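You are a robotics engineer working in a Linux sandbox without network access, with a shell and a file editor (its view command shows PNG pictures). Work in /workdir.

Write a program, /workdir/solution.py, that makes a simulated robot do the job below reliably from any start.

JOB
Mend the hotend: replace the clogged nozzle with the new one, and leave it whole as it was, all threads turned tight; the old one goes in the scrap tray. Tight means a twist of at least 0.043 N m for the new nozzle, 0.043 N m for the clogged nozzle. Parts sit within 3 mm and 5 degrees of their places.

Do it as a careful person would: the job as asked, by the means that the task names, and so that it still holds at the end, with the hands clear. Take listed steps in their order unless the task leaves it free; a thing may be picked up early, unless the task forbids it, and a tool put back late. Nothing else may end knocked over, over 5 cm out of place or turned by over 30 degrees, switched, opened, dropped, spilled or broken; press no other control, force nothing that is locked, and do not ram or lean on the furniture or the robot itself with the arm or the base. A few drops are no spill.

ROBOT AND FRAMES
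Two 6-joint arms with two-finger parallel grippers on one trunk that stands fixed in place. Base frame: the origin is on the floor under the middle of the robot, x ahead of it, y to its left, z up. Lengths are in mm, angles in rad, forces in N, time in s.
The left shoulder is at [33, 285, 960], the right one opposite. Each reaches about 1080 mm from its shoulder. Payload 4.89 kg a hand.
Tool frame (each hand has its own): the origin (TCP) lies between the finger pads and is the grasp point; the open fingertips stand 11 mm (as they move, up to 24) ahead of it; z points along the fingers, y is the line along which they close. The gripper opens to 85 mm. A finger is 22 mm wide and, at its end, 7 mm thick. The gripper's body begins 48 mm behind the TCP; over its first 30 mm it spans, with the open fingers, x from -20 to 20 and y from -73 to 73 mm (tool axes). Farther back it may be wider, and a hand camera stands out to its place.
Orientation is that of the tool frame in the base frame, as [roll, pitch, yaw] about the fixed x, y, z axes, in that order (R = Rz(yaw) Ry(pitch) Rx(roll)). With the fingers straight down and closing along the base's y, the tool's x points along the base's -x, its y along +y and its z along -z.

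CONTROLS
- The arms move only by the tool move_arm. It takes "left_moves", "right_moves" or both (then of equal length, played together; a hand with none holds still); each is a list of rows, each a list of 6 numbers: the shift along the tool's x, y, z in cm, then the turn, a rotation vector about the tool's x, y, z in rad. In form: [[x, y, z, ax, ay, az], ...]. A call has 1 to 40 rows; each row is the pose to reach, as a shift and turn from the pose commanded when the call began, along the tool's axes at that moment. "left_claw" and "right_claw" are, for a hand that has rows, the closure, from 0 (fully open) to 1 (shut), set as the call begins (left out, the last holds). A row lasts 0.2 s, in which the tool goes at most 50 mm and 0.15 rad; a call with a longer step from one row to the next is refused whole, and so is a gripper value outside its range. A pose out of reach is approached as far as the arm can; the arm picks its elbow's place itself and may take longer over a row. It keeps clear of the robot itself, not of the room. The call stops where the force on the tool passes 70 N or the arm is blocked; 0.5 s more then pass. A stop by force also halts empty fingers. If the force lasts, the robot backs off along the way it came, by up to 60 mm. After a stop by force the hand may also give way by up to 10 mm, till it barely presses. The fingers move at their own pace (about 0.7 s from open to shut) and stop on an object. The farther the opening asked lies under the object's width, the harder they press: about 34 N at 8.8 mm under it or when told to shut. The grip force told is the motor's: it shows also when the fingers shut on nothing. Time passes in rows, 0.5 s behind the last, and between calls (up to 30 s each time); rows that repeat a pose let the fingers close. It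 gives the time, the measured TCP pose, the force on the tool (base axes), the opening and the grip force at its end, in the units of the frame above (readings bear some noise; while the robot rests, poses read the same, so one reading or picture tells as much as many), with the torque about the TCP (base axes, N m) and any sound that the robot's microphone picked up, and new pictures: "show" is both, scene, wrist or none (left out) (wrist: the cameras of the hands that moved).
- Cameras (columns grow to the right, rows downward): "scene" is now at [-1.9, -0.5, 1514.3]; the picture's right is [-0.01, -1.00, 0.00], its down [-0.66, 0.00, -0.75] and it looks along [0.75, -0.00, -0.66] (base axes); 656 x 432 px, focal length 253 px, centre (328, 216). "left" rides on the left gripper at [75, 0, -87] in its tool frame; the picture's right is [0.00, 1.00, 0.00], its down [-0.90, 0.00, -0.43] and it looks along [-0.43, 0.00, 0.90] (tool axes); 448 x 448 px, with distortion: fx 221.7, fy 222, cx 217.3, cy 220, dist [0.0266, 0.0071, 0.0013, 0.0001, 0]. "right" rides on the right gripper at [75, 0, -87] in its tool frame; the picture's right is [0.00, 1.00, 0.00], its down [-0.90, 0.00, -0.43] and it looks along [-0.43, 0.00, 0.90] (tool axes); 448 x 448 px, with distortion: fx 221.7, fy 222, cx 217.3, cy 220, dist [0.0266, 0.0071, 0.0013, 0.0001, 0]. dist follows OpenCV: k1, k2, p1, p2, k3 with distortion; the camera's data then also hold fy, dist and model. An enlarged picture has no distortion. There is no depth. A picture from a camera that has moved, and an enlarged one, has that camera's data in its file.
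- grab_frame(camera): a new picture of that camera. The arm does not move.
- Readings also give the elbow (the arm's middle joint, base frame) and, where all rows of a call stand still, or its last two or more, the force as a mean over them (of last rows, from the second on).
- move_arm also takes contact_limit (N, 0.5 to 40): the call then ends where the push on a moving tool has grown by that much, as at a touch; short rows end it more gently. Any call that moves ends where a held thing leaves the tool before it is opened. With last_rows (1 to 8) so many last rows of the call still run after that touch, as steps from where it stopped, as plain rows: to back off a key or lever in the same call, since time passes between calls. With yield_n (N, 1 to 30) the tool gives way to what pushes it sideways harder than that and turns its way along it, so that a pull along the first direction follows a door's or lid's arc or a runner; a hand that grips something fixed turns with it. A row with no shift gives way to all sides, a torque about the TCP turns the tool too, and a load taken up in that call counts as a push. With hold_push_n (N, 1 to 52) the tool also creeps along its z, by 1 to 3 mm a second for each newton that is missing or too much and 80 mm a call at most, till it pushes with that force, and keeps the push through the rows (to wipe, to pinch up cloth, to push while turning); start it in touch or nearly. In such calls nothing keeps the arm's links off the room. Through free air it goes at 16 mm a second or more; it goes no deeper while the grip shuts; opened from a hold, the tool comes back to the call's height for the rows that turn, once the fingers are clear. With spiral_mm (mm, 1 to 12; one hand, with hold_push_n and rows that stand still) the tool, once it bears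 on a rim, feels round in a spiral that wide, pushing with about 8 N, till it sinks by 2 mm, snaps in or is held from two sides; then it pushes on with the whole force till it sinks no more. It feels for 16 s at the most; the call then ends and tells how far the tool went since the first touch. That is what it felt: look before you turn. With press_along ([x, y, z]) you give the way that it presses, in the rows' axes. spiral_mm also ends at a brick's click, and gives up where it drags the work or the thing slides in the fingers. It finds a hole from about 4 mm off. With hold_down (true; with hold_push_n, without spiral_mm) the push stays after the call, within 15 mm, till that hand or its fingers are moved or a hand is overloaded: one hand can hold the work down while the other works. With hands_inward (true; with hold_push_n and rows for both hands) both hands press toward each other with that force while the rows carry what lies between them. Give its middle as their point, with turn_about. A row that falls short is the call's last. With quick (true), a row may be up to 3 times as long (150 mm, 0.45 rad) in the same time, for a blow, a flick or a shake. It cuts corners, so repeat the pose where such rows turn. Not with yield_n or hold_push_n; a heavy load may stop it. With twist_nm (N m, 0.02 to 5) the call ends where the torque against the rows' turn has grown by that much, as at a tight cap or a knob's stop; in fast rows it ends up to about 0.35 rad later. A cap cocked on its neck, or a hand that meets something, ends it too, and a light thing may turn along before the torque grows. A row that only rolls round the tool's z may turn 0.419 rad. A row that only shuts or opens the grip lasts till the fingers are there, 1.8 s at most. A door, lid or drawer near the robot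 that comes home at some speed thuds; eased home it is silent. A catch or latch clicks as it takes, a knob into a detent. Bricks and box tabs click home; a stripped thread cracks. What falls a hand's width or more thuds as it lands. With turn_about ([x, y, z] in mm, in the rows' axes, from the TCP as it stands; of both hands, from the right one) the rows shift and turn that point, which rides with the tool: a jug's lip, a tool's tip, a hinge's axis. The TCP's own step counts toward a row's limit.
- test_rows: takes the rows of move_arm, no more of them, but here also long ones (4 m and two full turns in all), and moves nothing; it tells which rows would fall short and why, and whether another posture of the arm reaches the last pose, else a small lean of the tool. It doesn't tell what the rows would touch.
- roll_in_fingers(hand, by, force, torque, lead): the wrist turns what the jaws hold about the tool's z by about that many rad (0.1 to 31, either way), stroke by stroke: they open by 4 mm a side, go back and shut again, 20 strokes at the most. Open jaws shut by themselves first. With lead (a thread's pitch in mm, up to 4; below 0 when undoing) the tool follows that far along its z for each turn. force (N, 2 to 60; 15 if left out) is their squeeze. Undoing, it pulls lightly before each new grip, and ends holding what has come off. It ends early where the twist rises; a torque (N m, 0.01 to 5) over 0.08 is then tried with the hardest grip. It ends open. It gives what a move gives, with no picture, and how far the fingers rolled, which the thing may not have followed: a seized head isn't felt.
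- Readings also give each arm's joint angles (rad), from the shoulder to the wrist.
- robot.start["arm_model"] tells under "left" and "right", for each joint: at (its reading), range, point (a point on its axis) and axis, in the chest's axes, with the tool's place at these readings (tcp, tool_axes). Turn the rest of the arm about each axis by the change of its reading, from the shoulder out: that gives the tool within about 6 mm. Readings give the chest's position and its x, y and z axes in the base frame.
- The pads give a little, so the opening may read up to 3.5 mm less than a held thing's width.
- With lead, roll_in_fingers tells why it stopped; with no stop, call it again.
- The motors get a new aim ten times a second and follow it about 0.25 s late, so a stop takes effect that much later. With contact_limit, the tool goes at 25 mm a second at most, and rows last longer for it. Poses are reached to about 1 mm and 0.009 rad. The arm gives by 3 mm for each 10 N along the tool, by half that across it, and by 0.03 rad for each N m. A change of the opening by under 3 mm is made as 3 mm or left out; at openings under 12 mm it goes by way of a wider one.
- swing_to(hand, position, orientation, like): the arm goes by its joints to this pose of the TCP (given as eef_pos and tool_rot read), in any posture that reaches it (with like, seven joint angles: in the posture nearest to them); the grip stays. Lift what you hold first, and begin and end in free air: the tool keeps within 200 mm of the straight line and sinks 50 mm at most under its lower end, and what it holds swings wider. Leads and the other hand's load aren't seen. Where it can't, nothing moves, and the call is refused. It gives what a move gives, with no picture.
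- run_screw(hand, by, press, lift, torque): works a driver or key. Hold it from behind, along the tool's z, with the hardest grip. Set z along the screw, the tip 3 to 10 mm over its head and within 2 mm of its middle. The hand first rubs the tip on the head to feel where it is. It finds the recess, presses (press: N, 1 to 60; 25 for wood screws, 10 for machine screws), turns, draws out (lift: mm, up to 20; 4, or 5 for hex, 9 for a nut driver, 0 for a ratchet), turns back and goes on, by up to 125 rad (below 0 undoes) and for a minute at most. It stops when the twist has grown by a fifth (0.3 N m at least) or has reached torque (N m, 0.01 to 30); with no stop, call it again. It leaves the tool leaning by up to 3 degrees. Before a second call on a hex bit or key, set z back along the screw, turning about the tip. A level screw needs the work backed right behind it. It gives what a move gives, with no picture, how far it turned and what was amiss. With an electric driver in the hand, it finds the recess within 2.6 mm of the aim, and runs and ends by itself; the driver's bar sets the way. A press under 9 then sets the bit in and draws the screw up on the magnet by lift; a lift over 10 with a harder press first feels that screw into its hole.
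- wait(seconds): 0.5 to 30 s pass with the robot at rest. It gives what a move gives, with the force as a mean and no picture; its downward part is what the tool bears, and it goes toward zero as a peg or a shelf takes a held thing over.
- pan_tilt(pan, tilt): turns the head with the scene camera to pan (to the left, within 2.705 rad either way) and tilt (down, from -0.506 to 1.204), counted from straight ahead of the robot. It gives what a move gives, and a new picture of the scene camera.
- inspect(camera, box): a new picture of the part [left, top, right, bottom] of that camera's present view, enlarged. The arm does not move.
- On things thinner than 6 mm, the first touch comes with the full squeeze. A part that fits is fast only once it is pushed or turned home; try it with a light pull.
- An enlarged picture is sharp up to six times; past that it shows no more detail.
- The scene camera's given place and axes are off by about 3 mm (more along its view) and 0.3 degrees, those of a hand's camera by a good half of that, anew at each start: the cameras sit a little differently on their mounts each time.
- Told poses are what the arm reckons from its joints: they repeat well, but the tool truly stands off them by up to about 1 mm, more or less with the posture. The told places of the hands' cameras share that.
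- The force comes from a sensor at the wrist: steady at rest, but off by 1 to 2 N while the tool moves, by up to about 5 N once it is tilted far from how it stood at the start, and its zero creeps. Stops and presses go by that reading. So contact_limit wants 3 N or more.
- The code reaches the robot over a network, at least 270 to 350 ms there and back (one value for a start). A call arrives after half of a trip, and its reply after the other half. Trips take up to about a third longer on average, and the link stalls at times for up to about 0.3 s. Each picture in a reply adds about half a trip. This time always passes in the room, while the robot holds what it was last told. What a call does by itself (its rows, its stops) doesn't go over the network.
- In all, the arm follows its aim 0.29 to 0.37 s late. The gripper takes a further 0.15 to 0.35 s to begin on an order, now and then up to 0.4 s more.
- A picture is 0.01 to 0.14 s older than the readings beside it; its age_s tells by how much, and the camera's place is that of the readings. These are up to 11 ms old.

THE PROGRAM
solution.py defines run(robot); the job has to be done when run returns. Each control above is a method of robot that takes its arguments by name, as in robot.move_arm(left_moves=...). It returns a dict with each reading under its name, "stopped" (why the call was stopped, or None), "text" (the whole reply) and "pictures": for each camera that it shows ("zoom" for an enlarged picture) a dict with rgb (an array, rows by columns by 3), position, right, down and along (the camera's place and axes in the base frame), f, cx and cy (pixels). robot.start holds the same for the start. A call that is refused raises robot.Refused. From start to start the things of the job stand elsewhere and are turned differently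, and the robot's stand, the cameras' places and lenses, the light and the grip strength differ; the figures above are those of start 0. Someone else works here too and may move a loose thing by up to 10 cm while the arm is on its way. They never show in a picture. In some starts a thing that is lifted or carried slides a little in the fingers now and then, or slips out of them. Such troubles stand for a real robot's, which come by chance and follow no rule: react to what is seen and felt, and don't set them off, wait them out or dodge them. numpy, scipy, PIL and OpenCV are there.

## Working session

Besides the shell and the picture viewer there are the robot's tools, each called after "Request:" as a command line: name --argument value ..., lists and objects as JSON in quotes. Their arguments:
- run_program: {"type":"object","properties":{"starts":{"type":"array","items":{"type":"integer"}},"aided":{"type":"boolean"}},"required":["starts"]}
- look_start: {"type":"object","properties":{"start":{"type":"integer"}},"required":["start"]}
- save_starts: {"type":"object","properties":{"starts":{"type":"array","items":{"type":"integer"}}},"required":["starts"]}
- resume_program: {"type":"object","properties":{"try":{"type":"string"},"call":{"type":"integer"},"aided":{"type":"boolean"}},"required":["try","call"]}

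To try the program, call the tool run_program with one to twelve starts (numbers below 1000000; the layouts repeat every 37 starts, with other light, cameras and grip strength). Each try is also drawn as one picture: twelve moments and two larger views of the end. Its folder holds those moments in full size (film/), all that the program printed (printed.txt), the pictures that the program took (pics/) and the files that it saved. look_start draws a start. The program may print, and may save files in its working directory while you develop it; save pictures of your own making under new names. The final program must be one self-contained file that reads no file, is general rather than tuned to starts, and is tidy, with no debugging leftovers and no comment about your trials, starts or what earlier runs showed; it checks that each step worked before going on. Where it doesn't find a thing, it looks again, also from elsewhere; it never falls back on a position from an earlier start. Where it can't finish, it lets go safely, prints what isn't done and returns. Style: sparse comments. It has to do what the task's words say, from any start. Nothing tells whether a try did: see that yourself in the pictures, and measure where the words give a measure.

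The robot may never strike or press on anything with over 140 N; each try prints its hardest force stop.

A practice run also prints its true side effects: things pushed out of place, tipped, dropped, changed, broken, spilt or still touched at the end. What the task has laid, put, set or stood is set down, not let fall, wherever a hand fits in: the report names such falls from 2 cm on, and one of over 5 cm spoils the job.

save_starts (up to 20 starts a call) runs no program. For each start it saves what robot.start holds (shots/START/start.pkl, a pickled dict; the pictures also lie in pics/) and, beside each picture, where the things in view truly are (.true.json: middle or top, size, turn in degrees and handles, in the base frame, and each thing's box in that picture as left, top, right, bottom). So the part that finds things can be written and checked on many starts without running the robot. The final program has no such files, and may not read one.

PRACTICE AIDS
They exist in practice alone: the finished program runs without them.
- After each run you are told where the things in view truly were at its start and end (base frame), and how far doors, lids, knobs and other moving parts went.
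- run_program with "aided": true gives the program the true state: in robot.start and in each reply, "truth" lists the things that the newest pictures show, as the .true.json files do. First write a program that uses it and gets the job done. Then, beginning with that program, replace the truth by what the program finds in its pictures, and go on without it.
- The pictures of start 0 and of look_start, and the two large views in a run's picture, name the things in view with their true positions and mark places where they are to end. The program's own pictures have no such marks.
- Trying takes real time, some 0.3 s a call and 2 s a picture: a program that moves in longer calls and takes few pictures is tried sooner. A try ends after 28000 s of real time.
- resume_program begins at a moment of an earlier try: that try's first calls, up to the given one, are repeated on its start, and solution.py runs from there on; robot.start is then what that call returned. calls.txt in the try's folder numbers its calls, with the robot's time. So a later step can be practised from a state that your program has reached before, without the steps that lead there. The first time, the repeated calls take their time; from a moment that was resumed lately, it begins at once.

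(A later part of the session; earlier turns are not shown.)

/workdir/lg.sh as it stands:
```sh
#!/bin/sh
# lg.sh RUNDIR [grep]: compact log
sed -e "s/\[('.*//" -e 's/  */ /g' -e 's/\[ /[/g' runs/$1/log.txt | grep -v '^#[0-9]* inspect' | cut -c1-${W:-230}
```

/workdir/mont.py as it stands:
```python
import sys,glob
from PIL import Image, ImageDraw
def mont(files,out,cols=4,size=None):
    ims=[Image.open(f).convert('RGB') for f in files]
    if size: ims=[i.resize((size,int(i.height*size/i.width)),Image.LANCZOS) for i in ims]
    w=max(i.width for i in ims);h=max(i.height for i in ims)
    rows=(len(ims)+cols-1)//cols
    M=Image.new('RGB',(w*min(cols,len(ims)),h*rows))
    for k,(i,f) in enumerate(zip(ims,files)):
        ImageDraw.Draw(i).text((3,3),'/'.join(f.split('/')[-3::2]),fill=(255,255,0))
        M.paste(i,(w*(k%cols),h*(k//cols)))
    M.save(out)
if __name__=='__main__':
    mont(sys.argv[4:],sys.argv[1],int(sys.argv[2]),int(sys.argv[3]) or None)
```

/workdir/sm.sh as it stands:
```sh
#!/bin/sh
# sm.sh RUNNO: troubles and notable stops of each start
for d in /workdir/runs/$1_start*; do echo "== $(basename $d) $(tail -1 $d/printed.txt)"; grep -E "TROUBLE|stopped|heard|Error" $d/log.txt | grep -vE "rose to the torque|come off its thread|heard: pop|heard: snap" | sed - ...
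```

```bash
cd /workdir; ./sm.sh 026; ls runs/026_start22; W=200 ./lg.sh 026_start22 | grep -vE '^ fit' | head -150
```

```text
== 026_start10 The hotend is mended.
#29 64 R carry<put_sock_aside<take_sock_off [ 749.2 -147.8 891. ] F [ 0.5 0.3 -0.6] tz 0.02 o 46.4 0.0 ['heard: thud'] 
!! TROUBLE ('the right arm stopped: INJECTED',) carry<put_sock_aside<take_sock_off<attempt
#46 109 R carry<put_sock_aside<take_sock_off [ 758.8 -170. 805.8] F [ 0.6 -0.2 0. ] tz 0.0 o 16.4 0.0 ['stopped in row 18 (right hand): the held thing left the tool; the commanded pose is now the measured one'] 
!! TROUBLE ('the right arm stopped: stopped in row 18 (right hand): the held thing left the tool; the commanded pose is now the measured one',) carry<put_sock_aside<take_sock_off<attempt
#79 330 R carry<lay_in_tray<remove_clogged [898.4 -46.8 889.9] F [ 0. -0.8 -0.5] tz 0.02 o 32.4 0.0 ['heard: thud'] 
!! TROUBLE ('the right arm stopped: INJECTED',) carry<lay_in_tray<remove_clogged<attempt
#95 369 R travel<insert<fit_new [717.5 50.1 889.6] F [-0.3 -1.5 -1.7] tz 0.14 o 32.8 0.0 ['heard: thud'] 
!! TROUBLE ('the right arm stopped: INJECTED',) travel<insert<fit_new<attempt
!! TROUBLE ('the right arm stopped: INJECTED',) travel<push_sock_on<put_sock_on<attempt
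== 026_start22 The hotend is mended.
!! TROUBLE ('the right arm stopped: INJECTED',) carry<put_sock_aside<take_sock_off<attempt
#51 247 R carry<lay_in_tray<remove_clogged [ 868.2 -203.1 890.4] F [-0.9 1.4 -0.4] tz -0.03 o 32.3 0.0 ['heard: thud'] 
!! TROUBLE ('the right arm stopped: INJECTED',) carry<lay_in_tray<remove_clogged<attempt
!! TROUBLE ('the right arm stopped: INJECTED',) travel<insert<fit_new<attempt
!! TROUBLE ('the right arm stopped: INJECTED',) travel<push_sock_on<put_sock_on<attempt
== 026_start5 The hotend is mended.
!! TROUBLE ('the right arm stopped: INJECTED',) carry<put_sock_aside<take_sock_off<attempt
#52 248 R carry<lay_in_tray<remove_clogged [856.8 -75.4 889.7] F [0.6 0.9 0.5] tz -0.04 o 32.4 0.0 ['heard: thud'] 
!! TROUBLE ('the right arm stopped: INJECTED',) carry<lay_in_tray<remove_clogged<attempt
#84 326 R travel<insert<fit_new [757.5 -63.5 876.7] F [ 0.1 1.2 -0.2] tz -0.14 o 32.4 0.1 ['heard: thud'] 
!! TROUBLE ('the right arm stopped: INJECTED',) travel<insert<fit_new<attempt
!! TROUBLE ('the new nozzle is not in the block',) grip_collar<tighten<fit_new<attempt
#159 628 R grip<lift_sock<put_sock_on [654.5 -81.6 765.6] F [-0.3 0.2 2.3] tz 0.03 o 21.2 3.4 ['stopped in row 3 (right hand): the held thing left the tool; the commanded pose is now the measured one'] 
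#162 634 R travel<push_sock_on<put_sock_on [772.4 -52.4 889.7] F [0.4 0.6 0.9] tz 0.01 o 45.2 0.0 ['heard: thud'] 
!! TROUBLE ('the right arm stopped: INJECTED',) travel<push_sock_on<put_sock_on<attempt
== 026_start7 The hotend is mended.
!! TROUBLE ('the right arm stopped: INJECTED',) carry<put_sock_aside<take_sock_off<attempt
#53 252 R carry<lay_in_tray<remove_clogged [ 930.7 -208.3 889.5] F [-0.9 1. -1.4] tz -0.04 o 32.4 0.1 ['heard: thud'] 
!! TROUBLE ('the right arm stopped: INJECTED',) carry<lay_in_tray<remove_clogged<attempt
!! TROUBLE ('the right arm stopped: INJECTED',) travel<insert<fit_new<attempt
!! TROUBLE ('the right arm stopped: INJECTED',) travel<push_sock_on<put_sock_on<attempt
== 026_start8 The hotend is mended.
!! TROUBLE ('the right arm stopped: INJECTED',) carry<put_sock_aside<take_sock_off<attempt
!! TROUBLE ('the right arm stopped: INJECTED',) carry<lay_in_tray<remove_clogged<attempt
!! TROUBLE ('the right arm stopped: INJECTED',) travel<insert<fit_new<attempt
!! TROUBLE ('the new nozzle is not in the block',) grip_collar<tighten<fit_new<attempt
!! TROUBLE ('the right arm stopped: INJECTED',) travel<push_sock_on<put_sock_on<attempt
== 026_start9 The hotend is mended.
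!! TROUBLE ('the right arm stopped: INJECTED',) carry<put_sock_aside<take_sock_off<attempt
#53 253 R carry<lay_in_tray<remove_clogged [ 859.8 -149.4 890.2] F [ 0.9 -1.6 0. ] tz 0.11 o 33.3 0.0 ['heard: thud'] 
!! TROUBLE ('the right arm stopped: INJECTED',) carry<lay_in_tray<remove_clogged<attempt
#93 352 R travel<insert<fit_new [ 792.3 -128.2 890.8] F [ 0.5 -1.7 -0.5] tz 0.1 o 33.3 0.1 ['heard: thud'] 
!! TROUBLE ('the right arm stopped: INJECTED',) travel<insert<fit_new<attempt
!! TROUBLE ('the right arm stopped: INJECTED',) travel<push_sock_on<put_sock_on<attempt
calls.txt
film
film.png
fit_006.jpg
fit_008.jpg
fit_009.jpg
fit_010.jpg
fit_013.jpg
fit_014.jpg
fit_015.jpg
fit_017.jpg
fit_019.jpg
fit_021.jpg
fit_023.jpg
fit_033.jpg
fit_061.jpg
fit_063.jpg
fit_065.jpg
fit_073.jpg
fit_075.jpg
fit_077.jpg
fit_083.jpg
fit_085.jpg
fit_088.jpg
fit_100.jpg
fit_102.jpg
fit_113.jpg
fit_114.jpg
fit_130.jpg
fit_132.jpg
fit_143.jpg
fit_147.jpg
fit_149.jpg
fit_155.jpg
fit_162.jpg
fit_164.jpg
fit_166.jpg
fit_168.jpg
log.txt
pics
printed.txt
solution.py
#1 4 L travel<find_bench<attempt [480.6 449.9 1020.2] F [0.5 -0.6 0.7] tz 0.02 o 85.1 0.0 
#2 8 R travel<find_bench<attempt [480.1 -569.7 1020. ] F [-0.1 1.1 0.3] tz 0.01 o 85.1 0.0 
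#3 pan_tilt find_bench<attempt 
#4 pan_tilt find_bench<attempt 
#5 grab_frame scene scene_views<find_bench<attempt 
#7 17 L face<overview<find_bench [804.4 -13.2 977.5] F [0.6 -0.2 0.7] tz 0.01 o 85.1 0.0 
#11 24 L travel<park<find_bench [480.7 449.8 1020.7] F [0.9 0.2 -0.1] tz 0.02 o 85.1 0.1 
#12 29 R face<overview<find_bench [806.8 -268.8 983.8] F [-0.7 0.1 -0.4] tz 0.0 o 85.1 0.0 
#16 34 R travel<measure_sock<find_bench [822.8 -153.9 868.5] F [-0.5 1.1 0.3] tz 0.01 o 85.1 0.0 
#18 43 R travel<measure_sock<find_bench [821.8 -152.3 868.6] F [-0.7 0.7 -0.1] tz 0.0 o 85.1 0.1 
#20 48 R travel<measure_sock<find_bench [821.7 -152.1 868.5] F [-0.9 0.5 0.2] tz 0.0 o 85.1 0.1 
#22 52 R travel<sock_on_hotend<spot_sock [821.8 -152.2 875.8] F [0. 0.7 -0.3] tz -0.02 o 45.1 0.2 
#24 54 R travel<lift_sock<take_sock_off [821.8 -152. 868.4] F [-0.7 0.5 0.1] tz 0.0 o 45.1 0.1 
#25 57 R approach<lift_sock<take_sock_off [821.7 -152. 826.2] F [-0.8 0.9 0.9] tz 0.01 o 45.1 0.1 
#26 59 R grip<lift_sock<take_sock_off [821.7 -152.2 826.4] F [-1.5 -2.2 0.7] tz 0.0 o 26.9 24.4 
#27 62 R shift<lift_sock<take_sock_off [822. -151.9 862.7] F [-0.4 0.6 -0.8] tz -0.01 o 26.9 24.8 ['heard: pop'] 
#28 65 R carry<put_sock_aside<take_sock_off [699.8 -273.1 799.9] F [-1.3 0.3 -0.5] tz 0.0 o 26.9 25.2 
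!! FAULT carry<put_sock_aside [699.8 -273.1 799.9]
#29 67 R carry<put_sock_aside<take_sock_off [722.3 -267.8 799.9] F [-1. 1. 0.1] tz -0.01 o 47.4 0.0 
#30 69 R carry<put_sock_aside<take_sock_off [722.4 -267.9 800. ] F [-1.1 1.1 -0.1] tz -0.01 o 21.1 0.2 
!! TROUBLE ('the right arm stopped: INJECTED',) carry<put_sock_aside<take_sock_off<attempt
#31 wait recover<attempt 
#32 74 R face<spot_sock<lift_sock [720.6 -268.2 820.4] F [-0.4 0.7 -0.4] tz 0.0 o 60.5 0.0 
#34 76 R travel<lift_sock<take_sock_off [709.7 -271.6 807.3] F [-1. 1.4 0.3] tz 0.01 o 45.1 0.1 
#35 80 R approach<lift_sock<take_sock_off [708.9 -271.5 765.7] F [-0.7 0.9 -0.2] tz 0.0 o 45.1 0.1 
#36 82 R grip<lift_sock<take_sock_off [708.8 -271.4 766. ] F [-0.8 1. 0.8] tz 0.01 o 21.1 3.7 
#37 85 R shift<lift_sock<take_sock_off [708.9 -271. 801.3] F [-0.6 1.6 -0.4] tz -0.01 o 21.1 3.7 
#38 86 R carry<put_sock_aside<take_sock_off [722.4 -268.1 800.7] F [-0.9 1. -0.3] tz 0.0 o 21.1 3.7 
#39 89 R approach<lower<set_down [723. -268.4 778. ] F [-1.1 -0.1 0.3] tz 0.01 o 21.1 3.2 
#40 92 R touch<lower<set_down [722.9 -268.4 765.6] F [-0.8 1.5 0. ] tz 0.02 o 21.1 3.1 ['TOUCH'] 
#41 94 R let_go<set_down<put_sock_aside [722.9 -268.5 765.7] F [-1.1 1.2 0. ] tz 0.01 o 45.1 0.2 
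#42 97 R shift<set_down<put_sock_aside [722.7 -268.5 810.8] F [-0.4 0.6 -1.1] tz 0.01 o 45.1 0.1 
#43 100 R travel<grip_collar<unscrew [822. -151.8 868.2] F [-1.1 0.9 0.2] tz 0.0 o 25.9 0.0 
#44 104 R approach<grip_collar<unscrew [821.8 -151.6 835.7] F [-0.6 0.1 0.2] tz 0.02 o 25.9 0.0 
#45 106 R grip<grip_collar<unscrew [821.8 -152.1 835.8] F [-0.5 -2. 0.4] tz 0.01 o 12.8 31.7 
#46 174 R roll<unscrew<remove_clogged [821.9 -151.7 838.8] F [-1.2 0.8 0.1] tz 0.01 o 19.5 0.0 ['fingers rolled: -15.359', 'strokes: 6'] 
#47 235 R roll<unscrew<remove_clogged [822.8 -151.5 845.8] F [-0.7 0.5 -1. ] tz -0.01 o 12.8 31.8 ['fingers rolled: -12.566', 'strokes: 5', 'stopped: it has come off its thread and is still held'] 
#48 237 R grip<unscrew<remove_clogged [822.8 -151.5 845.8] F [-0.5 0.7 -0.7] tz -0.01 o 12.8 31.8 
#49 240 R shift<unscrew<remove_clogged [823. -151.6 882. ] F [-0.3 1.2 -0.9] tz -0.01 o 12.8 31.7 
#50 246 R carry<lay_in_tray<remove_clogged [862. -194.6 889.5] F [-0.5 1.5 -0.8] tz -0.01 o 12.8 31.9 
!! FAULT carry<lay_in_tray [862. -194.6 889.5]
#51 247 R carry<lay_in_tray<remove_clogged [868.2 -203.1 890.4] F [-0.9 1.4 -0.4] tz -0.03 o 32.3 0.0 ['heard: thud'] 
#52 250 R carry<lay_in_tray<remove_clogged [868.1 -203.1 890.4] F [-1.2 1.4 -0.3] tz -0.03 o 0.0 25.9 
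!! TROUBLE ('the right arm stopped: INJECTED',) carry<lay_in_tray<remove_clogged<attempt
#53 wait recover<attempt 
#54 256 R face<sightings<spot_nozzle [847.2 -223.6 933.5] F [0.8 0.6 -0.2] tz 0.04 o 60.2 0.1 
#56 263 R travel<park<hand_for [478.9 -568.5 1020.1] F [0.4 0.3 -0.7] tz 0.01 o 60.2 0.2 
#57 272 L face<spot_nozzle<remove_clogged [1011.2 -79.8 848.1] F [0.2 -0.5 0.7] tz 0.04 o 85.1 0.0 
#59 282 L travel<park<hand_for [481.1 452.2 1018.9] F [-0.1 0. -0.1] tz 0.01 o 85.1 0.1 
#60 289 R face<spot_nozzle<remove_clogged [814.8 -167.1 852.2] F [-0.2 0.3 -0.6] tz -0.01 o 60.2 0.1 
#62 292 R face<spot_tray<remove_clogged [869. -249.1 929.1] F [-0.7 1.2 -1.5] tz -0.06 o 60.2 0.1 
#64 297 R travel<pinch<take_any_way [866. -202. 806.5] F [-0.4 0.2 -0.4] tz 0.01 o 46.1 0.1 
#66 300 R grip<pinch<take_any_way [866. -202.1 806.6] F [-0.1 0. -0.4] tz 0.02 o 46.1 0.0 
#67 303 R approach<lower<pinch [865.8 -202.8 775.5] F [-0.5 0.9 0.3] tz 0.02 o 46.1 0.0 
#68 305 R touch<lower<pinch [866.3 -202.1 766.2] F [-0.2 0.5 0.6] tz 0.01 o 46.1 0.2 ['TOUCH'] 
#69 306 R pinch<take_any_way<remove_clogged [866.3 -202.1 767.2] F [-0.3 0.3 -0.3] tz 0.01 o 46.1 0.2 
#70 309 R grip<pinch<take_any_way [866.5 -202.1 768.8] F [1.3 0. 3.9] tz -0.09 o 12.8 31.3 
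#71 311 R shift<pinch<take_any_way [865.6 -202.3 807.1] F [-0.4 -0.4 -0.7] tz 0.0 o 12.5 31.0 
#72 316 R carry<lay_in_tray<remove_clogged [902.1 -236.1 807.7] F [-1.2 0.3 -0.6] tz 0.05 o 12.5 32.0 
#74 319 R face<spot_tray<lay_in_tray [871.8 -249.2 928.3] F [0. 0.2 -0.8] tz -0.01 o 12.5 31.0 
#76 326 R carry<lay_in_tray<remove_clogged [903.5 -210.4 805.3] F [-0.6 0.3 0.1] tz 0.01 o 12.5 32.2 
#78 329 R approach<lower<set_down [903.7 -209.5 783.9] F [-0.7 0.5 -0.4] tz 0.0 o 12.5 31.7 
#79 332 R touch<lower<set_down [903.9 -209.6 770.5] F [-0.7 0.5 0.5] tz 0.0 o 12.5 31.6 ['TOUCH'] 
#80 335 R let_go<set_down<lay_in_tray [903.9 -209.6 770.5] F [-0.3 0. -0.3] tz 0.02 o 46.1 0.0 
#81 337 R shift<set_down<lay_in_tray [903.7 -209.8 815.7] F [-0.1 0.4 -0.9] tz -0.01 o 46.1 0.1 
#82 342 R face<spot_nozzle<remove_clogged [896.3 -234.7 877.4] F [-0.1 0.4 -0.4] tz -0.01 o 60.2 0.0 
#84 346 R face<spot_nozzle<fetch_new [722.1 -153.3 854.3] F [-0.1 0.7 -0.4] tz 0.0 o 60.2 0.1 
#86 356 R travel<pinch<fetch_new [718.8 -123.1 831.7] F [-1.4 0. -1.6] tz 0.04 o 40.0 0.0 
#87 357 R travel<pinch<fetch_new [719.1 -123.1 803. ] F [-1.2 0.6 -0.8] tz -0.02 o 40.0 0.0 
#89 360 R grip<pinch<fetch_new [719. -123.2 803.1] F [-1.5 0.4 -0.4] tz -0.01 o 27.2 0.0 
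#90 363 R approach<lower<pinch [719.9 -123.3 771. ] F [-0.8 0.3 -1.4] tz 0.0 o 27.2 0.0 
#91 365 R touch<lower<pinch [719.9 -123.3 764.3] F [-0.4 0.2 -0.4] tz 0.0 o 27.2 0.0 ['TOUCH'] 
#92 366 R pinch<fetch_new<insert [719.7 -124.2 765.1] F [-1.1 0.5 -1. ] tz -0.02 o 27.2 0.0 
#93 369 R grip<pinch<fetch_new [720.1 -123.1 765.4] F [-1.5 0.2 -0.8] tz 0.03 o 12.8 31.8 
#94 371 R shift<pinch<fetch_new [719.9 -123.6 805.3] F [-1.3 0.3 -1.6] tz -0.02 o 12.8 32.0 
#95 372 R travel<insert<fit_new [694.1 -135.5 805.3] F [-1. 0.8 -1.2] tz -0.06 o 12.8 31.7 
!! FAULT travel<insert [694.1 -135.5 805.3]
#96 374 R travel<insert<fit_new [668.4 -154.2 809.1] F [-1.4 -0.1 -1.2] tz 0.03 o 32.3 0.0 
#97 376 R travel<insert<fit_new [668.3 -154.1 809.2] F [-1.6 0.1 -1. ] tz 0.01 o 0.0 26.1 
!! TROUBLE ('the right arm stopped: INJECTED',) travel<insert<fit_new<attempt
#98 wait recover<attempt 
#99 381 R face<spot_nozzle<fetch_new [649.9 -161.8 853.6] F [-0.7 0.7 -1.6] tz -0.03 o 59.5 0.0 
#101 385 R travel<pinch<fetch_new [665. -148. 803.] F [-0.4 0.3 -0.6] tz -0.01 o 39.7 0.0 
#103 388 R grip<pinch<fetch_new [665. -148.1 803. ] F [-0.8 0.2 -0.9] tz -0.01 o 27.5 0.0 
#104 390 R approach<lower<pinch [666.9 -148.8 771.4] F [-1.4 0.3 -0.9] tz -0.01 o 27.5 0.0 
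#105 392 R settle<approach<lower [666.2 -147.4 771.3] F [-0.7 0.5 -1.2] tz -0.04 o 27.5 0.0 
#106 394 R touch<lower<pinch [666.2 -147.5 764.2] F [-0.6 -0.5 -0.6] tz 0.08 o 27.5 0.0 ['TOUCH'] 
#107 395 R pinch<fetch_new<insert [666.2 -147.3 765.3] F [-0.3 -0.7 -0.6] tz 0.08 o 27.5 0.0 
#108 397 R grip<pinch<fetch_new [666.2 -147.4 765.4] F [-0.1 -0.1 -0.7] tz 0.03 o 12.8 32.1 
#109 400 R shift<pinch<fetch_new [665.6 -147.5 805.3] F [-1.4 0.2 -1.6] tz -0.03 o 12.8 32.6 
#110 407 R travel<insert<fit_new [804.4 -162.8 875. ] F [-1.6 0.4 -0.6] tz -0.09 o 12.8 31.1 
#111 410 R approach<insert<fit_new [804.9 -162. 857.2] F [-0.9 0.4 0.5] tz -0.05 o 12.8 31.4 
#112 415 L face<insert<fit_new [789.8 -95.4 871.3] F [0. -0.6 1.4] tz -0.01 o 85.1 0.1 
#115 418 R approach<insert<fit_new [806.4 -161.2 846.7] F [-1.1 -0.1 0.6] tz -0.02 o 12.8 31.8 
#116 420 R touch<insert<fit_new [805.4 -161. 833.3] F [-1.4 0.5 -0.3] tz -0.08 o 12.8 32.2 
#117 423 R let_go<insert<fit_new [805.4 -161. 833.3] F [-1.3 0.6 -0.3] tz -0.08 o 26.9 0.2 
#118 425 R shift<insert<fit_new [778.5 -176.4 865.6] F [-1.5 0.4 -0.4] tz -0.1 o 26.9 0.1 
#119 431 L travel<park<insert [480.7 451.1 1019.2] F [0.9 -0.3 0.2] tz 0.01 o 85.1 0.0 
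#120 435 R travel<grip_collar<tighten [820.8 -151.7 869.5] F [-0.6 0.2 -0.6] tz 0.02 o 26.9 0.0 
#121 438 R approach<grip_collar<tighten [822. -151.8 837. ] F [-0.4 0.1 -0.4] tz 0.01 o 26.9 0.1 
#122 440 R grip<grip_collar<tighten [822.1 -152.2 837.2] F [-0.8 -2.1 0.2] tz 0.01 o 12.8 31.7 
#123 505 R roll<tighten<fit_new [822.3 -152.3 835. ] F [-0.6 0.4 0. ] tz 0.0 o 19.5 0.1 ['fingers rolled: 18.151', 'strokes: 7'] 
#124 550 R roll<tighten<fit_new [822.7 -152. 834.5] F [-0.2 0. -0.8] tz 0.0 o 19.5 0.0 ['fingers rolled: 6.754', 'strokes: 5', 'stopped: the twist at the wrist rose to the torque asked for'] 
#125 552 R grip<tighten<fit_new [822.7 -152. 834.5] F [-0.5 0.5 -0.8] tz -0.01 o 12.8 32.0 
#126 554 R tighten<fit_new<attempt [822.7 -152. 834.5] F [-0.9 -0.3 -0.3] tz 0.15 o 12.8 31.9 
#127 556 R tighten<fit_new<attempt [822.8 -152. 834.5] F [-1. 0. -0.4] tz 0.0 o 25.6 0.0 
#128 558 R shift<tighten<fit_new [822.9 -152.1 870.6] F [-0.5 0.1 -0.7] tz -0.01 o 25.6 0.1 
#129 561 R face<nozzle_height<tighten [785.9 -179.1 875. ] F [0. 0.3 -0.7] tz 0.0 o 59.5 0.0 
#131 565 R face<spot_sock<lift_sock [721.1 -268.5 822.7] F [0.3 0.5 -0.3] tz -0.01 o 59.5 0.0 
#133 567 R travel<lift_sock<put_sock_on [723.3 -268. 807.1] F [0.3 0.1 -0.3] tz 0.01 o 44.8 0.1 
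#134 570 R approach<lift_sock<put_sock_on [723.4 -268.7 765.4] F [-0.2 -0.3 -0.2] tz 0.0 o 44.8 0.0 
#135 573 R grip<lift_sock<put_sock_on [723.2 -268.7 765.5] F [-0.9 -0.2 0.2] tz 0.01 o 22.1 3.8 
#136 576 R shift<lift_sock<put_sock_on [722.8 -268.8 801.8] F [-0.4 -0.1 -0.6] tz -0.01 o 22.1 3.4 
#137 578 R travel<push_sock_on<put_sock_on [720.4 -225.9 837.3] F [-0.5 0.6 -0.2] tz 0.0 o 22.1 2.7 
!! FAULT travel<push_sock_on [720.4 -225.9 837.3]
#138 580 R travel<push_sock_on<put_sock_on [799.5 -160.2 868. ] F [-0.8 0.6 -0.5] tz 0.0 o 44.8 0.1 
#139 581 R travel<push_sock_on<put_sock_on [799.5 -160.3 868.1] F [-0.8 0.4 -0.5] tz -0.01 o 20.8 0.1 
!! TROUBLE ('the right arm stopped: INJECTED',) travel<push_sock_on<put_sock_on<attempt
#140 wait recover<attempt 
#141 587 R recover<attempt [799.8 -160.2 908.5] F [-0.5 0.1 -0.8] tz -0.02 o 20.8 0.1 
#142 589 R travel<sock_on_hotend<spot_sock [821.7 -151.9 876.8] F [-1. 0.4 0.2] tz 0.0 o 44.8 0.1 
#144 596 R face<spot_sock<lift_sock [757.8 -193.5 796.5] F [-1.3 0.5 0.4] tz -0.1 o 59.5 0.1 
#146 600 R face<sightings<spot_sock [776.6 -184.9 933.4] F [-0.1 -0.3 0.4] tz -0.01 o 59.5 0.1 
#148 604 R face<spot_sock<lift_sock [738.2 -223.8 816.8] F [-0.2 -0.2 1.1] tz 0.01 o 59.5 0.1 
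#150 607 R travel<lift_sock<put_sock_on [745. -196.1 807.3] F [-1.2 -0.1 -0.5] tz 0.0 o 44.8 0.1 
#151 610 R approach<lift_sock<put_sock_on [745.7 -196. 765.5] F [-0.7 0.1 0.6] tz 0.0 o 44.8 0.2 
#152 613 R grip<lift_sock<put_sock_on [745.7 -195.8 766.3] F [-0.2 -0.3 2. ] tz 0.0 o 22.1 3.4 
#153 616 R shift<lift_sock<put_sock_on [744.8 -196. 801.7] F [-0.6 0.3 -0.2] tz -0.01 o 22.1 3.4 
#154 619 R travel<push_sock_on<put_sock_on [822.2 -152.7 868. ] F [-0.4 -0.3 0. ] tz 0.0 o 22.1 3.2 
#156 621 R approach<push_sock_on<put_sock_on [822.3 -151.6 857.1] F [-0.6 -0.2 0.4] tz -0.01 o 22.1 3.1 
#157 625 R touch<push_sock_on<put_sock_on [822.1 -151.8 834.6] F [-0.6 -0.4 2.8] tz 0.01 o 26.9 20.2 
#158 632 R push_sock_on<put_sock_on<attempt [821.9 -152.4 826.8] F [-2.7 1.2 2.6] tz -0.04 o 26.9 20.9 ['the right tool went since the first touch: [-0.1, -0.3, -1.1]', 'heard: snap', 'stopped in row 
#159 634 R let_go<push_sock_on<put_sock_on [821.9 -152.4 826.8] F [-1. 0.4 -0.1] tz 0.0 o 45.1 0.0 
#160 637 R shift<push_sock_on<put_sock_on [822.6 -152.5 869.9] F [-0.5 0.1 -0.2] tz -0.02 o 45.1 0.0 
#161 638 R travel<sock_on_hotend<put_sock_on [821.8 -152.2 876.2] F [-1.1 0.9 -1.5] tz 0.0 o 45.1 0.1 
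#163 644 R travel<measure_sock<put_sock_on [821.4 -152. 868.8] F [0.1 -0.1 0.2] tz 0.01 o 85.1 0.1 
#165 653 R travel<measure_sock<put_sock_on [822.2 -151.7 867.5] F [-0.8 0.4 -0.4] tz 0.01 o 85.1 0.1 
#167 658 R travel<measure_sock<put_sock_on [822.1 -151.3 869. ] F [-0.5 0.5 -0.1] tz -0.01 o 85.1 0.1 
#169 664 R travel<park<free_hands [479.6 -570.1 1019.1] F [-0.2 0.7 0. ] tz 0.0 o 85.1 0.1 
```

```bash
cd /workdir; W=260 ./lg.sh 026_start22 | sed -n '/^#53/,/^#82/p'; grep -n "scrap" runs/026_start22/log.txt | sed -e 's/  */ /g' | cut -c1-330 | sed -n 1,30p; python3 mont.py /tmp/m.png 3 448 runs/026_start22/fit_061.jpg runs/026_start22/fit_063.jpg runs/026_start22/fit_065.jpg runs/026_start22/fit_073.jpg runs/026_start22/fit_075.jpg runs/026_start22/fit_077.jpg
```

```text
#53 wait recover<attempt 
#54 256 R face<sightings<spot_nozzle [847.2 -223.6 933.5] F [0.8 0.6 -0.2] tz 0.04 o 60.2 0.1 
#56 263 R travel<park<hand_for [478.9 -568.5 1020.1] F [0.4 0.3 -0.7] tz 0.01 o 60.2 0.2 
#57 272 L face<spot_nozzle<remove_clogged [1011.2 -79.8 848.1] F [0.2 -0.5 0.7] tz 0.04 o 85.1 0.0 
#59 282 L travel<park<hand_for [481.1 452.2 1018.9] F [-0.1 0. -0.1] tz 0.01 o 85.1 0.1 
#60 289 R face<spot_nozzle<remove_clogged [814.8 -167.1 852.2] F [-0.2 0.3 -0.6] tz -0.01 o 60.2 0.1 
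 fit nozzle_near<spot_nozzle [61] [866. -196.1 765.7] moved [2.1 -1.9 0.1] turn 0.0 share 1.0
 fit nozzle_near<spot_nozzle [61] [867.9 -195.9 747.2] moved [1.9 -1.5 0.1] turn 0.0 share 0.7
 fit nozzle_near<spot_nozzle [61] [866. -196.1 765.7] moved [-0. 0. 0.1] turn 0.0 share 1.0
 fit nozzle_near<spot_nozzle [61] [867.9 -195.9 747.2] moved [-0.4 0.6 0.1] turn 0.0 share 0.72
#62 292 R face<spot_tray<remove_clogged [869. -249.1 929.1] F [-0.7 1.2 -1.5] tz -0.06 o 60.2 0.1 
 fit find_tray<spot_tray [63] [901.6 -237.5 739.1] moved [-1.2 -0.4 0. ] turn 0.0 share 0.92
#64 297 R travel<pinch<take_any_way [866. -202. 806.5] F [-0.4 0.2 -0.4] tz 0.01 o 46.1 0.1 
 fit nozzle_near<pinch [65] [865.6 -196.4 765.9] moved [0.1 0.2 0.2] turn 0.0 share 0.94
 fit nozzle_near<pinch [65] [865.6 -196.4 765.9] moved [0. -0.1 0.2] turn 0.0 share 0.94
#66 300 R grip<pinch<take_any_way [866. -202.1 806.6] F [-0.1 0. -0.4] tz 0.02 o 46.1 0.0 
#67 303 R approach<lower<pinch [865.8 -202.8 775.5] F [-0.5 0.9 0.3] tz 0.02 o 46.1 0.0 
#68 305 R touch<lower<pinch [866.3 -202.1 766.2] F [-0.2 0.5 0.6] tz 0.01 o 46.1 0.2 ['TOUCH'] 
#69 306 R pinch<take_any_way<remove_clogged [866.3 -202.1 767.2] F [-0.3 0.3 -0.3] tz 0.01 o 46.1 0.2 
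#70 309 R grip<pinch<take_any_way [866.5 -202.1 768.8] F [1.3 0. 3.9] tz -0.09 o 12.8 31.3 
#71 311 R shift<pinch<take_any_way [865.6 -202.3 807.1] F [-0.4 -0.4 -0.7] tz 0.0 o 12.5 31.0 
#72 316 R carry<lay_in_tray<remove_clogged [902.1 -236.1 807.7] F [-1.2 0.3 -0.6] tz 0.05 o 12.5 32.0 
 fit lay_in_tray<remove_clogged [73] [899.2 -238. 739.1] moved [-2.4 -0.5 -0. ] turn 0.2 share 0.06
#74 319 R face<spot_tray<lay_in_tray [871.8 -249.2 928.3] F [0. 0.2 -0.8] tz -0.01 o 12.5 31.0 
 fit find_tray<spot_tray [75] [912. -209.9 739.1] moved [-1.5 0.6 -0. ] turn 0.4 share 0.94
#76 326 R carry<lay_in_tray<remove_clogged [903.5 -210.4 805.3] F [-0.6 0.3 0.1] tz 0.01 o 12.5 32.2 
 fit lay_in_tray<remove_clogged [77] [911.7 -209.9 739.1] moved [-0.3 -0. -0. ] turn 0.4 share 0.79
#78 329 R approach<lower<set_down [903.7 -209.5 783.9] F [-0.7 0.5 -0.4] tz 0.0 o 12.5 31.7 
#79 332 R touch<lower<set_down [903.9 -209.6 770.5] F [-0.7 0.5 0.5] tz 0.0 o 12.5 31.6 ['TOUCH'] 
#80 335 R let_go<set_down<lay_in_tray [903.9 -209.6 770.5] F [-0.3 0. -0.3] tz 0.02 o 46.1 0.0 
#81 337 R shift<set_down<lay_in_tray [903.7 -209.8 815.7] F [-0.1 0.4 -0.9] tz -0.01 o 46.1 0.1 
#82 342 R face<spot_nozzle<remove_clogged [896.3 -234.7 877.4] F [-0.1 0.4 -0.4] tz -0.01 o 60.2 0.0 
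9:#8 inspect left overview<find_bench<attempt [('new no', [737.0, -126.0, 746.0]), ('silico', [823.0, -152.0, 811.0]), ('clogge', [823.0, -152.0, 807.0]), ('scrap ', [902.0, -237.0, 751.0])] 
10:#9 inspect left calibrate<find_bench<attempt [('new no', [737.0, -126.0, 746.0]), ('silico', [823.0, -152.0, 811.0]), ('scrap ', [902.0, -237.0, 751.0])] 
11:#10 inspect left calibrate<find_bench<attempt [('new no', [737.0, -126.0, 746.0]), ('silico', [823.0, -152.0, 811.0]), ('scrap ', [902.0, -237.0, 751.0])] 
15:#13 inspect right overview<find_bench<attempt [('new no', [737.0, -126.0, 746.0]), ('silico', [823.0, -152.0, 811.0]), ('clogge', [823.0, -152.0, 807.0]), ('scrap ', [902.0, -237.0, 751.0])] 
16:#14 inspect right calibrate<find_bench<attempt [('new no', [737.0, -126.0, 746.0]), ('silico', [823.0, -152.0, 811.0]), ('scrap ', [902.0, -237.0, 751.0])] 
17:#15 inspect right calibrate<find_bench<attempt [('new no', [737.0, -126.0, 746.0]), ('silico', [823.0, -152.0, 811.0]), ('scrap ', [902.0, -237.0, 751.0])] 
21:#17 inspect right measure_sock<find_bench<attempt [('new no', [737.0, -126.0, 746.0]), ('silico', [823.0, -152.0, 811.0]), ('clogge', [823.0, -152.0, 807.0]), ('scrap ', [902.0, -237.0, 751.0])] 
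24:#19 inspect right measure_sock<find_bench<attempt [('new no', [737.0, -126.0, 746.0]), ('silico', [823.0, -152.0, 811.0]), ('clogge', [823.0, -152.0, 807.0]), ('scrap ', [902.0, -237.0, 751.0])] 
27:#21 inspect right measure_sock<find_bench<attempt [('new no', [737.0, -126.0, 746.0]), ('silico', [823.0, -152.0, 811.0]), ('clogge', [823.0, -152.0, 807.0]), ('scrap ', [902.0, -237.0, 751.0])] 
31:#23 inspect right sock_on_hotend<spot_sock<lift_sock [('new no', [737.0, -126.0, 746.0]), ('silico', [823.0, -152.0, 811.0]), ('clogge', [823.0, -152.0, 807.0]), ('scrap ', [902.0, -237.0, 751.0])] 
44:#31 wait recover<attempt [('new no', [737.0, -126.0, 746.0]), ('silico', [710.0, -271.0, 750.0]), ('clogge', [823.0, -152.0, 807.0]), ('scrap ', [902.0, -237.0, 751.0])] 
46:#33 inspect right spot_sock<lift_sock<take_sock_off [('new no', [737.0, -126.0, 746.0]), ('silico', [710.0, -271.0, 750.0]), ('scrap ', [902.0, -237.0, 751.0])] 
70:#53 wait recover<attempt [('new no', [737.0, -126.0, 746.0]), ('silico', [725.0, -268.0, 750.0]), ('scrap ', [902.0, -237.0, 751.0])] 
72:#55 inspect right sightings<spot_nozzle<remove_clogged [('new no', [737.0, -126.0, 746.0]), ('silico', [725.0, -268.0, 750.0]), ('clogge', [866.0, -196.0, 759.0]), ('scrap ', [902.0, -237.0, 751.0])] 
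75:#58 inspect left nozzle_near<spot_nozzle<remove_clogged [('new no', [737.0, -126.0, 746.0]), ('silico', [725.0, -268.0, 750.0]), ('scrap ', [902.0, -237.0, 751.0])] 
78:#61 inspect right nozzle_near<spot_nozzle<remove_clogged [('new no', [737.0, -126.0, 746.0]), ('silico', [725.0, -268.0, 750.0]), ('clogge', [866.0, -196.0, 759.0]), ('scrap ', [902.0, -237.0, 751.0])] 
84:#63 inspect right spot_tray<remove_clogged<attempt [('new no', [737.0, -126.0, 746.0]), ('silico', [725.0, -268.0, 750.0]), ('clogge', [866.0, -196.0, 759.0]), ('scrap ', [902.0, -237.0, 751.0])] 
87:#65 inspect right nozzle_near<pinch<take_any_way [('new no', [737.0, -126.0, 746.0]), ('silico', [725.0, -268.0, 750.0]), ('clogge', [866.0, -196.0, 759.0]), ('scrap ', [902.0, -237.0, 751.0])] 
97:#73 inspect right lay_in_tray<remove_clogged<attempt [('new no', [737.0, -126.0, 746.0]), ('silico', [725.0, -268.0, 750.0]), ('clogge', [902.0, -236.0, 796.0]), ('scrap ', [912.0, -210.0, 751.0])] 
100:#75 inspect right spot_tray<lay_in_tray<remove_clogged [('new no', [737.0, -126.0, 746.0]), ('silico', [725.0, -268.0, 750.0]), ('clogge', [871.0, -247.0, 917.0]), ('scrap ', [912.0, -210.0, 751.0])] 
103:#77 inspect right lay_in_tray<remove_clogged<attempt [('new no', [737.0, -126.0, 746.0]), ('silico', [725.0, -268.0, 750.0]), ('clogge', [913.0, -211.0, 798.0]), ('scrap ', [912.0, -210.0, 751.0])] 
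110:#83 inspect right nozzle_near<spot_nozzle<remove_clogged [('new no', [737.0, -126.0, 746.0]), ('silico', [725.0, -268.0, 750.0]), ('clogge', [898.0, -209.0, 751.0]), ('scrap ', [912.0, -210.0, 751.0])] 
116:#85 inspect right nozzle_near<spot_nozzle<fetch_new [('new no', [737.0, -126.0, 746.0]), ('silico', [725.0, -268.0, 750.0]), ('scrap ', [912.0, -210.0, 751.0])] 
121:#88 inspect right nozzle_near<pinch<fetch_new [('new no', [737.0, -126.0, 746.0]), ('silico', [725.0, -268.0, 750.0]), ('scrap ', [912.0, -210.0, 751.0])] 
135:#98 wait recover<attempt [('new no', [683.0, -148.0, 747.0]), ('silico', [725.0, -268.0, 750.0]), ('scrap ', [912.0, -210.0, 751.0])] 
137:#100 inspect right nozzle_near<spot_nozzle<fetch_new [('new no', [683.0, -148.0, 747.0]), ('silico', [725.0, -268.0, 750.0]), ('scrap ', [912.0, -210.0, 751.0])] 
141:#102 inspect right nozzle_near<pinch<fetch_new [('new no', [683.0, -148.0, 747.0]), ('silico', [725.0, -268.0, 750.0]), ('scrap ', [912.0, -210.0, 751.0])] 
154:#113 inspect right sight_nozzle<insert<fit_new [('new no', [822.0, -153.0, 841.0]), ('silico', [725.0, -268.0, 750.0]), ('scrap ', [912.0, -210.0, 751.0])] 
155:#114 inspect left sight_nozzle<insert<fit_new [('new no', [822.0, -153.0, 841.0]), ('silico', [725.0, -268.0, 750.0]), ('clogge', [898.0, -209.0, 751.0]), ('scrap ', [912.0, -210.0, 751.0])] 
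174:#130 inspect right nozzle_height<tighten<fit_new [('new no', [823.0, -152.0, 807.0]), ('silico', [725.0, -268.0, 750.0]), ('scrap ', [912.0, -210.0, 751.0])] 
```

View /tmp/m.png

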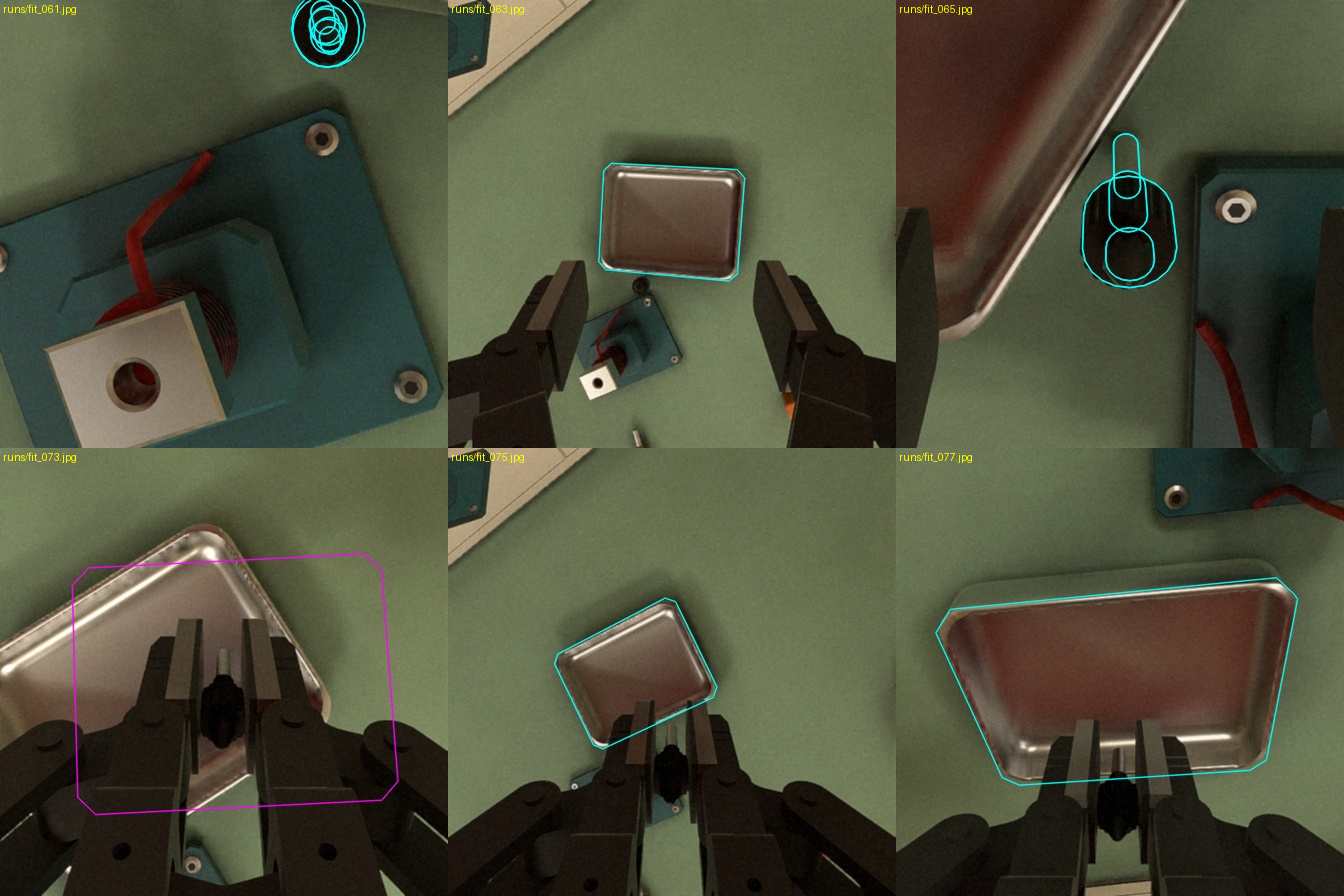

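```bash
cd /workdir; W=190 ./lg.sh 024_start32 | grep -vE '^ fit' | sed -n '/^#3[0-9] /,$p' | grep -nE "sock|TROUBLE" | head -50; grep -l TROUBLE runs/02[0-4]*/log.txt | head -30
```

```text
2:#31 74 R let_go<set_down<put_sock_aside [674.2 -216.9 767. ] F [0.5 -0.1 0. ] tz 0.02 o 45.4 0.0 
3:#32 77 R shift<set_down<put_sock_aside [674.2 -216.9 812.6] F [0.3 -0.3 0.1] tz 0.0 o 45.4 0.1 
59:#99 490 R face<spot_sock<lift_sock [669.4 -244.6 819.4] F [-0.3 -0.3 -1. ] tz -0.04 o 59.8 0.0 
60:#101 494 R travel<lift_sock<put_sock_on [675.8 -216. 808.9] F [0.1 -0.5 0.1] tz -0.02 o 44.3 0.0 
61:#102 498 R approach<lift_sock<put_sock_on [676.5 -216. 767.1] F [-0.2 -0.4 -0.1] tz 0.01 o 44.3 0.0 
62:#103 500 R grip<lift_sock<put_sock_on [676.5 -216.2 767.1] F [-0.2 -0.7 -0.3] tz 0.0 o 20.5 0.0 
63:!! TROUBLE ('the sock was not taken',) lift_sock<put_sock_on<attempt
66:#106 509 R face<spot_sock<lift_sock [669.2 -242.4 820. ] F [-0.3 -0.4 -1.2] tz -0.07 o 59.8 0.1 
67:#108 513 R face<sightings<spot_sock [652. -239.5 938.6] F [-0.6 -0.4 -1.3] tz -0.07 o 59.8 0.0 
68:#110 517 R face<spot_sock<lift_sock [620.1 -299.1 819.1] F [-0.3 -0.3 -0.7] tz -0.06 o 59.8 0.0 
69:#112 521 R travel<lift_sock<put_sock_on [628.4 -273.2 809.4] F [0.3 -0.6 -0.3] tz -0.01 o 44.3 0.0 
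70:#113 525 R approach<lift_sock<put_sock_on [628.6 -272.7 766.6] F [-0.3 -0.4 0.2] tz -0.01 o 44.3 0.0 
71:#114 527 R grip<lift_sock<put_sock_on [628.6 -272.6 766.7] F [-0.2 -0.3 0.4] tz -0.01 o 21.6 3.5 
72:#115 530 R shift<lift_sock<put_sock_on [628.7 -272.6 802.7] F [-0.3 -0.7 0.1] tz -0.02 o 21.6 3.1 
73:#116 534 R travel<push_sock_on<put_sock_on [771.9 -100.4 870.2] F [-0.1 -0.2 -0.1] tz 0.0 o 21.6 3.5 
74:#118 536 R approach<push_sock_on<put_sock_on [774.3 -101.4 856.9] F [-0.4 0.1 0.1] tz -0.01 o 21.6 3.9 
75:#119 540 R touch<push_sock_on<put_sock_on [774.3 -101.1 836.3] F [-0.7 -0.6 0.6] tz 0.0 o 26.6 23.9 ['TOUCH'] 
76:#120 544 R push_sock_on<put_sock_on<attempt [773.5 -101.6 827.4] F [-0.2 -0.8 1.9] tz 0.04 o 26.6 23.7 ['the right tool went since the first touch: [-0.9, -0.6, -8.7]', 'heard: snap', 'stopp
77:#121 546 R let_go<push_sock_on<put_sock_on [773.5 -101.6 827.4] F [0.2 -0.4 -0.2] tz 0.0 o 45.4 0.0 
78:#122 549 R shift<push_sock_on<put_sock_on [773.5 -101.6 870.3] F [-0.3 -0.4 -0.2] tz -0.02 o 45.4 0.0 
79:#123 550 R travel<sock_on_hotend<put_sock_on [773. -100.8 878. ] F [-0.3 -0.5 -0.3] tz -0.02 o 45.4 0.0 
80:#125 556 R travel<measure_sock<put_sock_on [772.8 -101. 870. ] F [-0.1 -0.5 0.1] tz 0.0 o 85.3 0.1 
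81:#127 565 R travel<measure_sock<put_sock_on [773.6 -102.2 869.4] F [-0.2 -0.8 0. ] tz 0.0 o 85.3 0.0 
82:#129 571 R travel<measure_sock<put_sock_on [773.5 -101.4 869.6] F [-0.1 -0.6 0.1] tz -0.01 o 85.3 0.2 
runs/020_start13/log.txt
runs/020_start2/log.txt
runs/020_start27/log.txt
runs/021_start27/log.txt
runs/022_start1/log.txt
runs/022_start16/log.txt
runs/023_start18/log.txt
runs/023_start19/log.txt
runs/023_start22/log.txt
runs/023_start23/log.txt
runs/024_start32/log.txt
runs/024_start35/log.txt
```

```bash
cd /workdir; cp -r src /tmp/src_before_tidy; cat ed.py; for f in src/[a-e]_*.py; do awk -v f=$f 'length>120{print f":"NR": ("length") "$0}' $f; done
```

```text
class Ed:
    def __init__(s,name): s.f='/workdir/src/'+name; s.s=open(s.f).read()
    def sub(s,a,b,n=1):
        assert s.s.count(a)==n,(s.s.count(a),a)
        s.s=s.s.replace(a,b); return s
    def between(s,a,b,new):
        i=s.s.index(a); j=s.s.index(b,i) if b else len(s.s)
        s.s=s.s[:i]+new+s.s[j:]; return s
    def __enter__(s): return s
    def __exit__(s,t,*a):
        if t is None: open(s.f,'w').write(s.s)
src/a_base.py:131: (122)         ways = np.concatenate([own * 0 + np.eye(3), own, np.cross(np.eye(3)[:, None], own[:, None]).reshape(-1, 9, 3)], 1)
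src/a_base.py:242: (123)         half = self.size / self.size.min() * np.clip(radius * self.scale(point), self.size.min() / 12, self.size.min() / 2)
src/b_see.py:45: (122)         return np.where(self.shows(flat), sample(self.masks[name], self.project(flat)), np.nan).reshape(points.shape[:-1])
src/b_see.py:56: (125)         _, labels, stats, _ = cv2.connectedComponentsWithStats(cv2.erode((self.masks['table'] > 0.5).astype(np.uint8), None))
src/b_see.py:96: (128)             found.append(np.column_stack([pose.inverse() @ points, pixels + normals * shift[:, None], normals, strength])[keep])
src/b_see.py:113: (123)         grain = np.concatenate([np.full(len(m[0]), 0.2 + 0.7 / view.scale(place(x).p)) for view, m in zip(views, matches)])
src/c_things.py:19: (122) HOTEND_LIMITS = [((-33, 33), (-41, 41), (0, PLATE_TOP)), ((-16, 16), (-15, 15), (0, 27)), ((-11, 11), (-20, 20), (0, 27)),
src/c_things.py:34: (135)     (x, y, (0, TRAY_RIM)) for x, y in (((-57, -49), (-44, 44)), ((49, 57), (-44, 44)), ((-57, 57), (-44, -37)), ((-57, 57), (37, 44)))]
src/c_things.py:40: (129)     side = [(s * (6 + 5 * np.cos(a)), tip - 5 + 5 * np.sin(a)) for s in (-1, 1) for a in arc] + [(-11, tip - 36), (11, tip - 36)]
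src/c_things.py:119: (126)                  + 0.5 * mean_colour(view, metal, points + thread, 0.3) + 0.3 * mean_colour(view, 'steel', points + tube, 0.3)
src/c_things.py:129: (122)     for height, angles, spread in ((COLLAR_RADIUS, (way, 0), (0.3, 0.06)), (COLLAR_RADIUS, (way + np.pi, 0), (0.3, 0.06)),
src/d_plan.py:65: (122)                 ((0, 0, 16), (55, np.pi, 24.5), (45, np.pi, 24.5), (35, 0, 24.5), (20, 0, 20), (20, np.pi, 20)), (-1, 1)):
src/d_plan.py:85: (124)             and all(clearance(obstacles, pose + UP * z, hand.limits(opening), floor) > margin for z in (0, rise / 2, rise)))
src/d_plan.py:163: (123)         taken = shown & ~bare & cv2.erode(np.maximum.accumulate(bare, 0).astype(np.uint8), None, iterations=2).astype(bool)
src/e_job.py:235: (122)             on_table = bench.in_tray(pose.p) or mean_colour(view, 'table', ring, 0.7) + mean_colour(view, 'teal', ring, 0)
src/e_job.py:265: (121)         return max(poses, key=lambda pose: 0.65 if pose.R[2, 2] < -0.5 else max(hole_seen(view, pose) for view in views))
src/e_job.py:343: (127)         rest = Pose([*seen.p[:2], min(floor, self.bench.floor(seen.p))], turn(UP, bearing(seen.R[:, 2]))).inverse() @ hand.pose
src/e_job.py:362: (121)             return all(self.find_pinch(self.right, lying([*place @ (UP * COLLAR_RADIUS), bearing(place.R[:, 0]) + a, 0]),
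```

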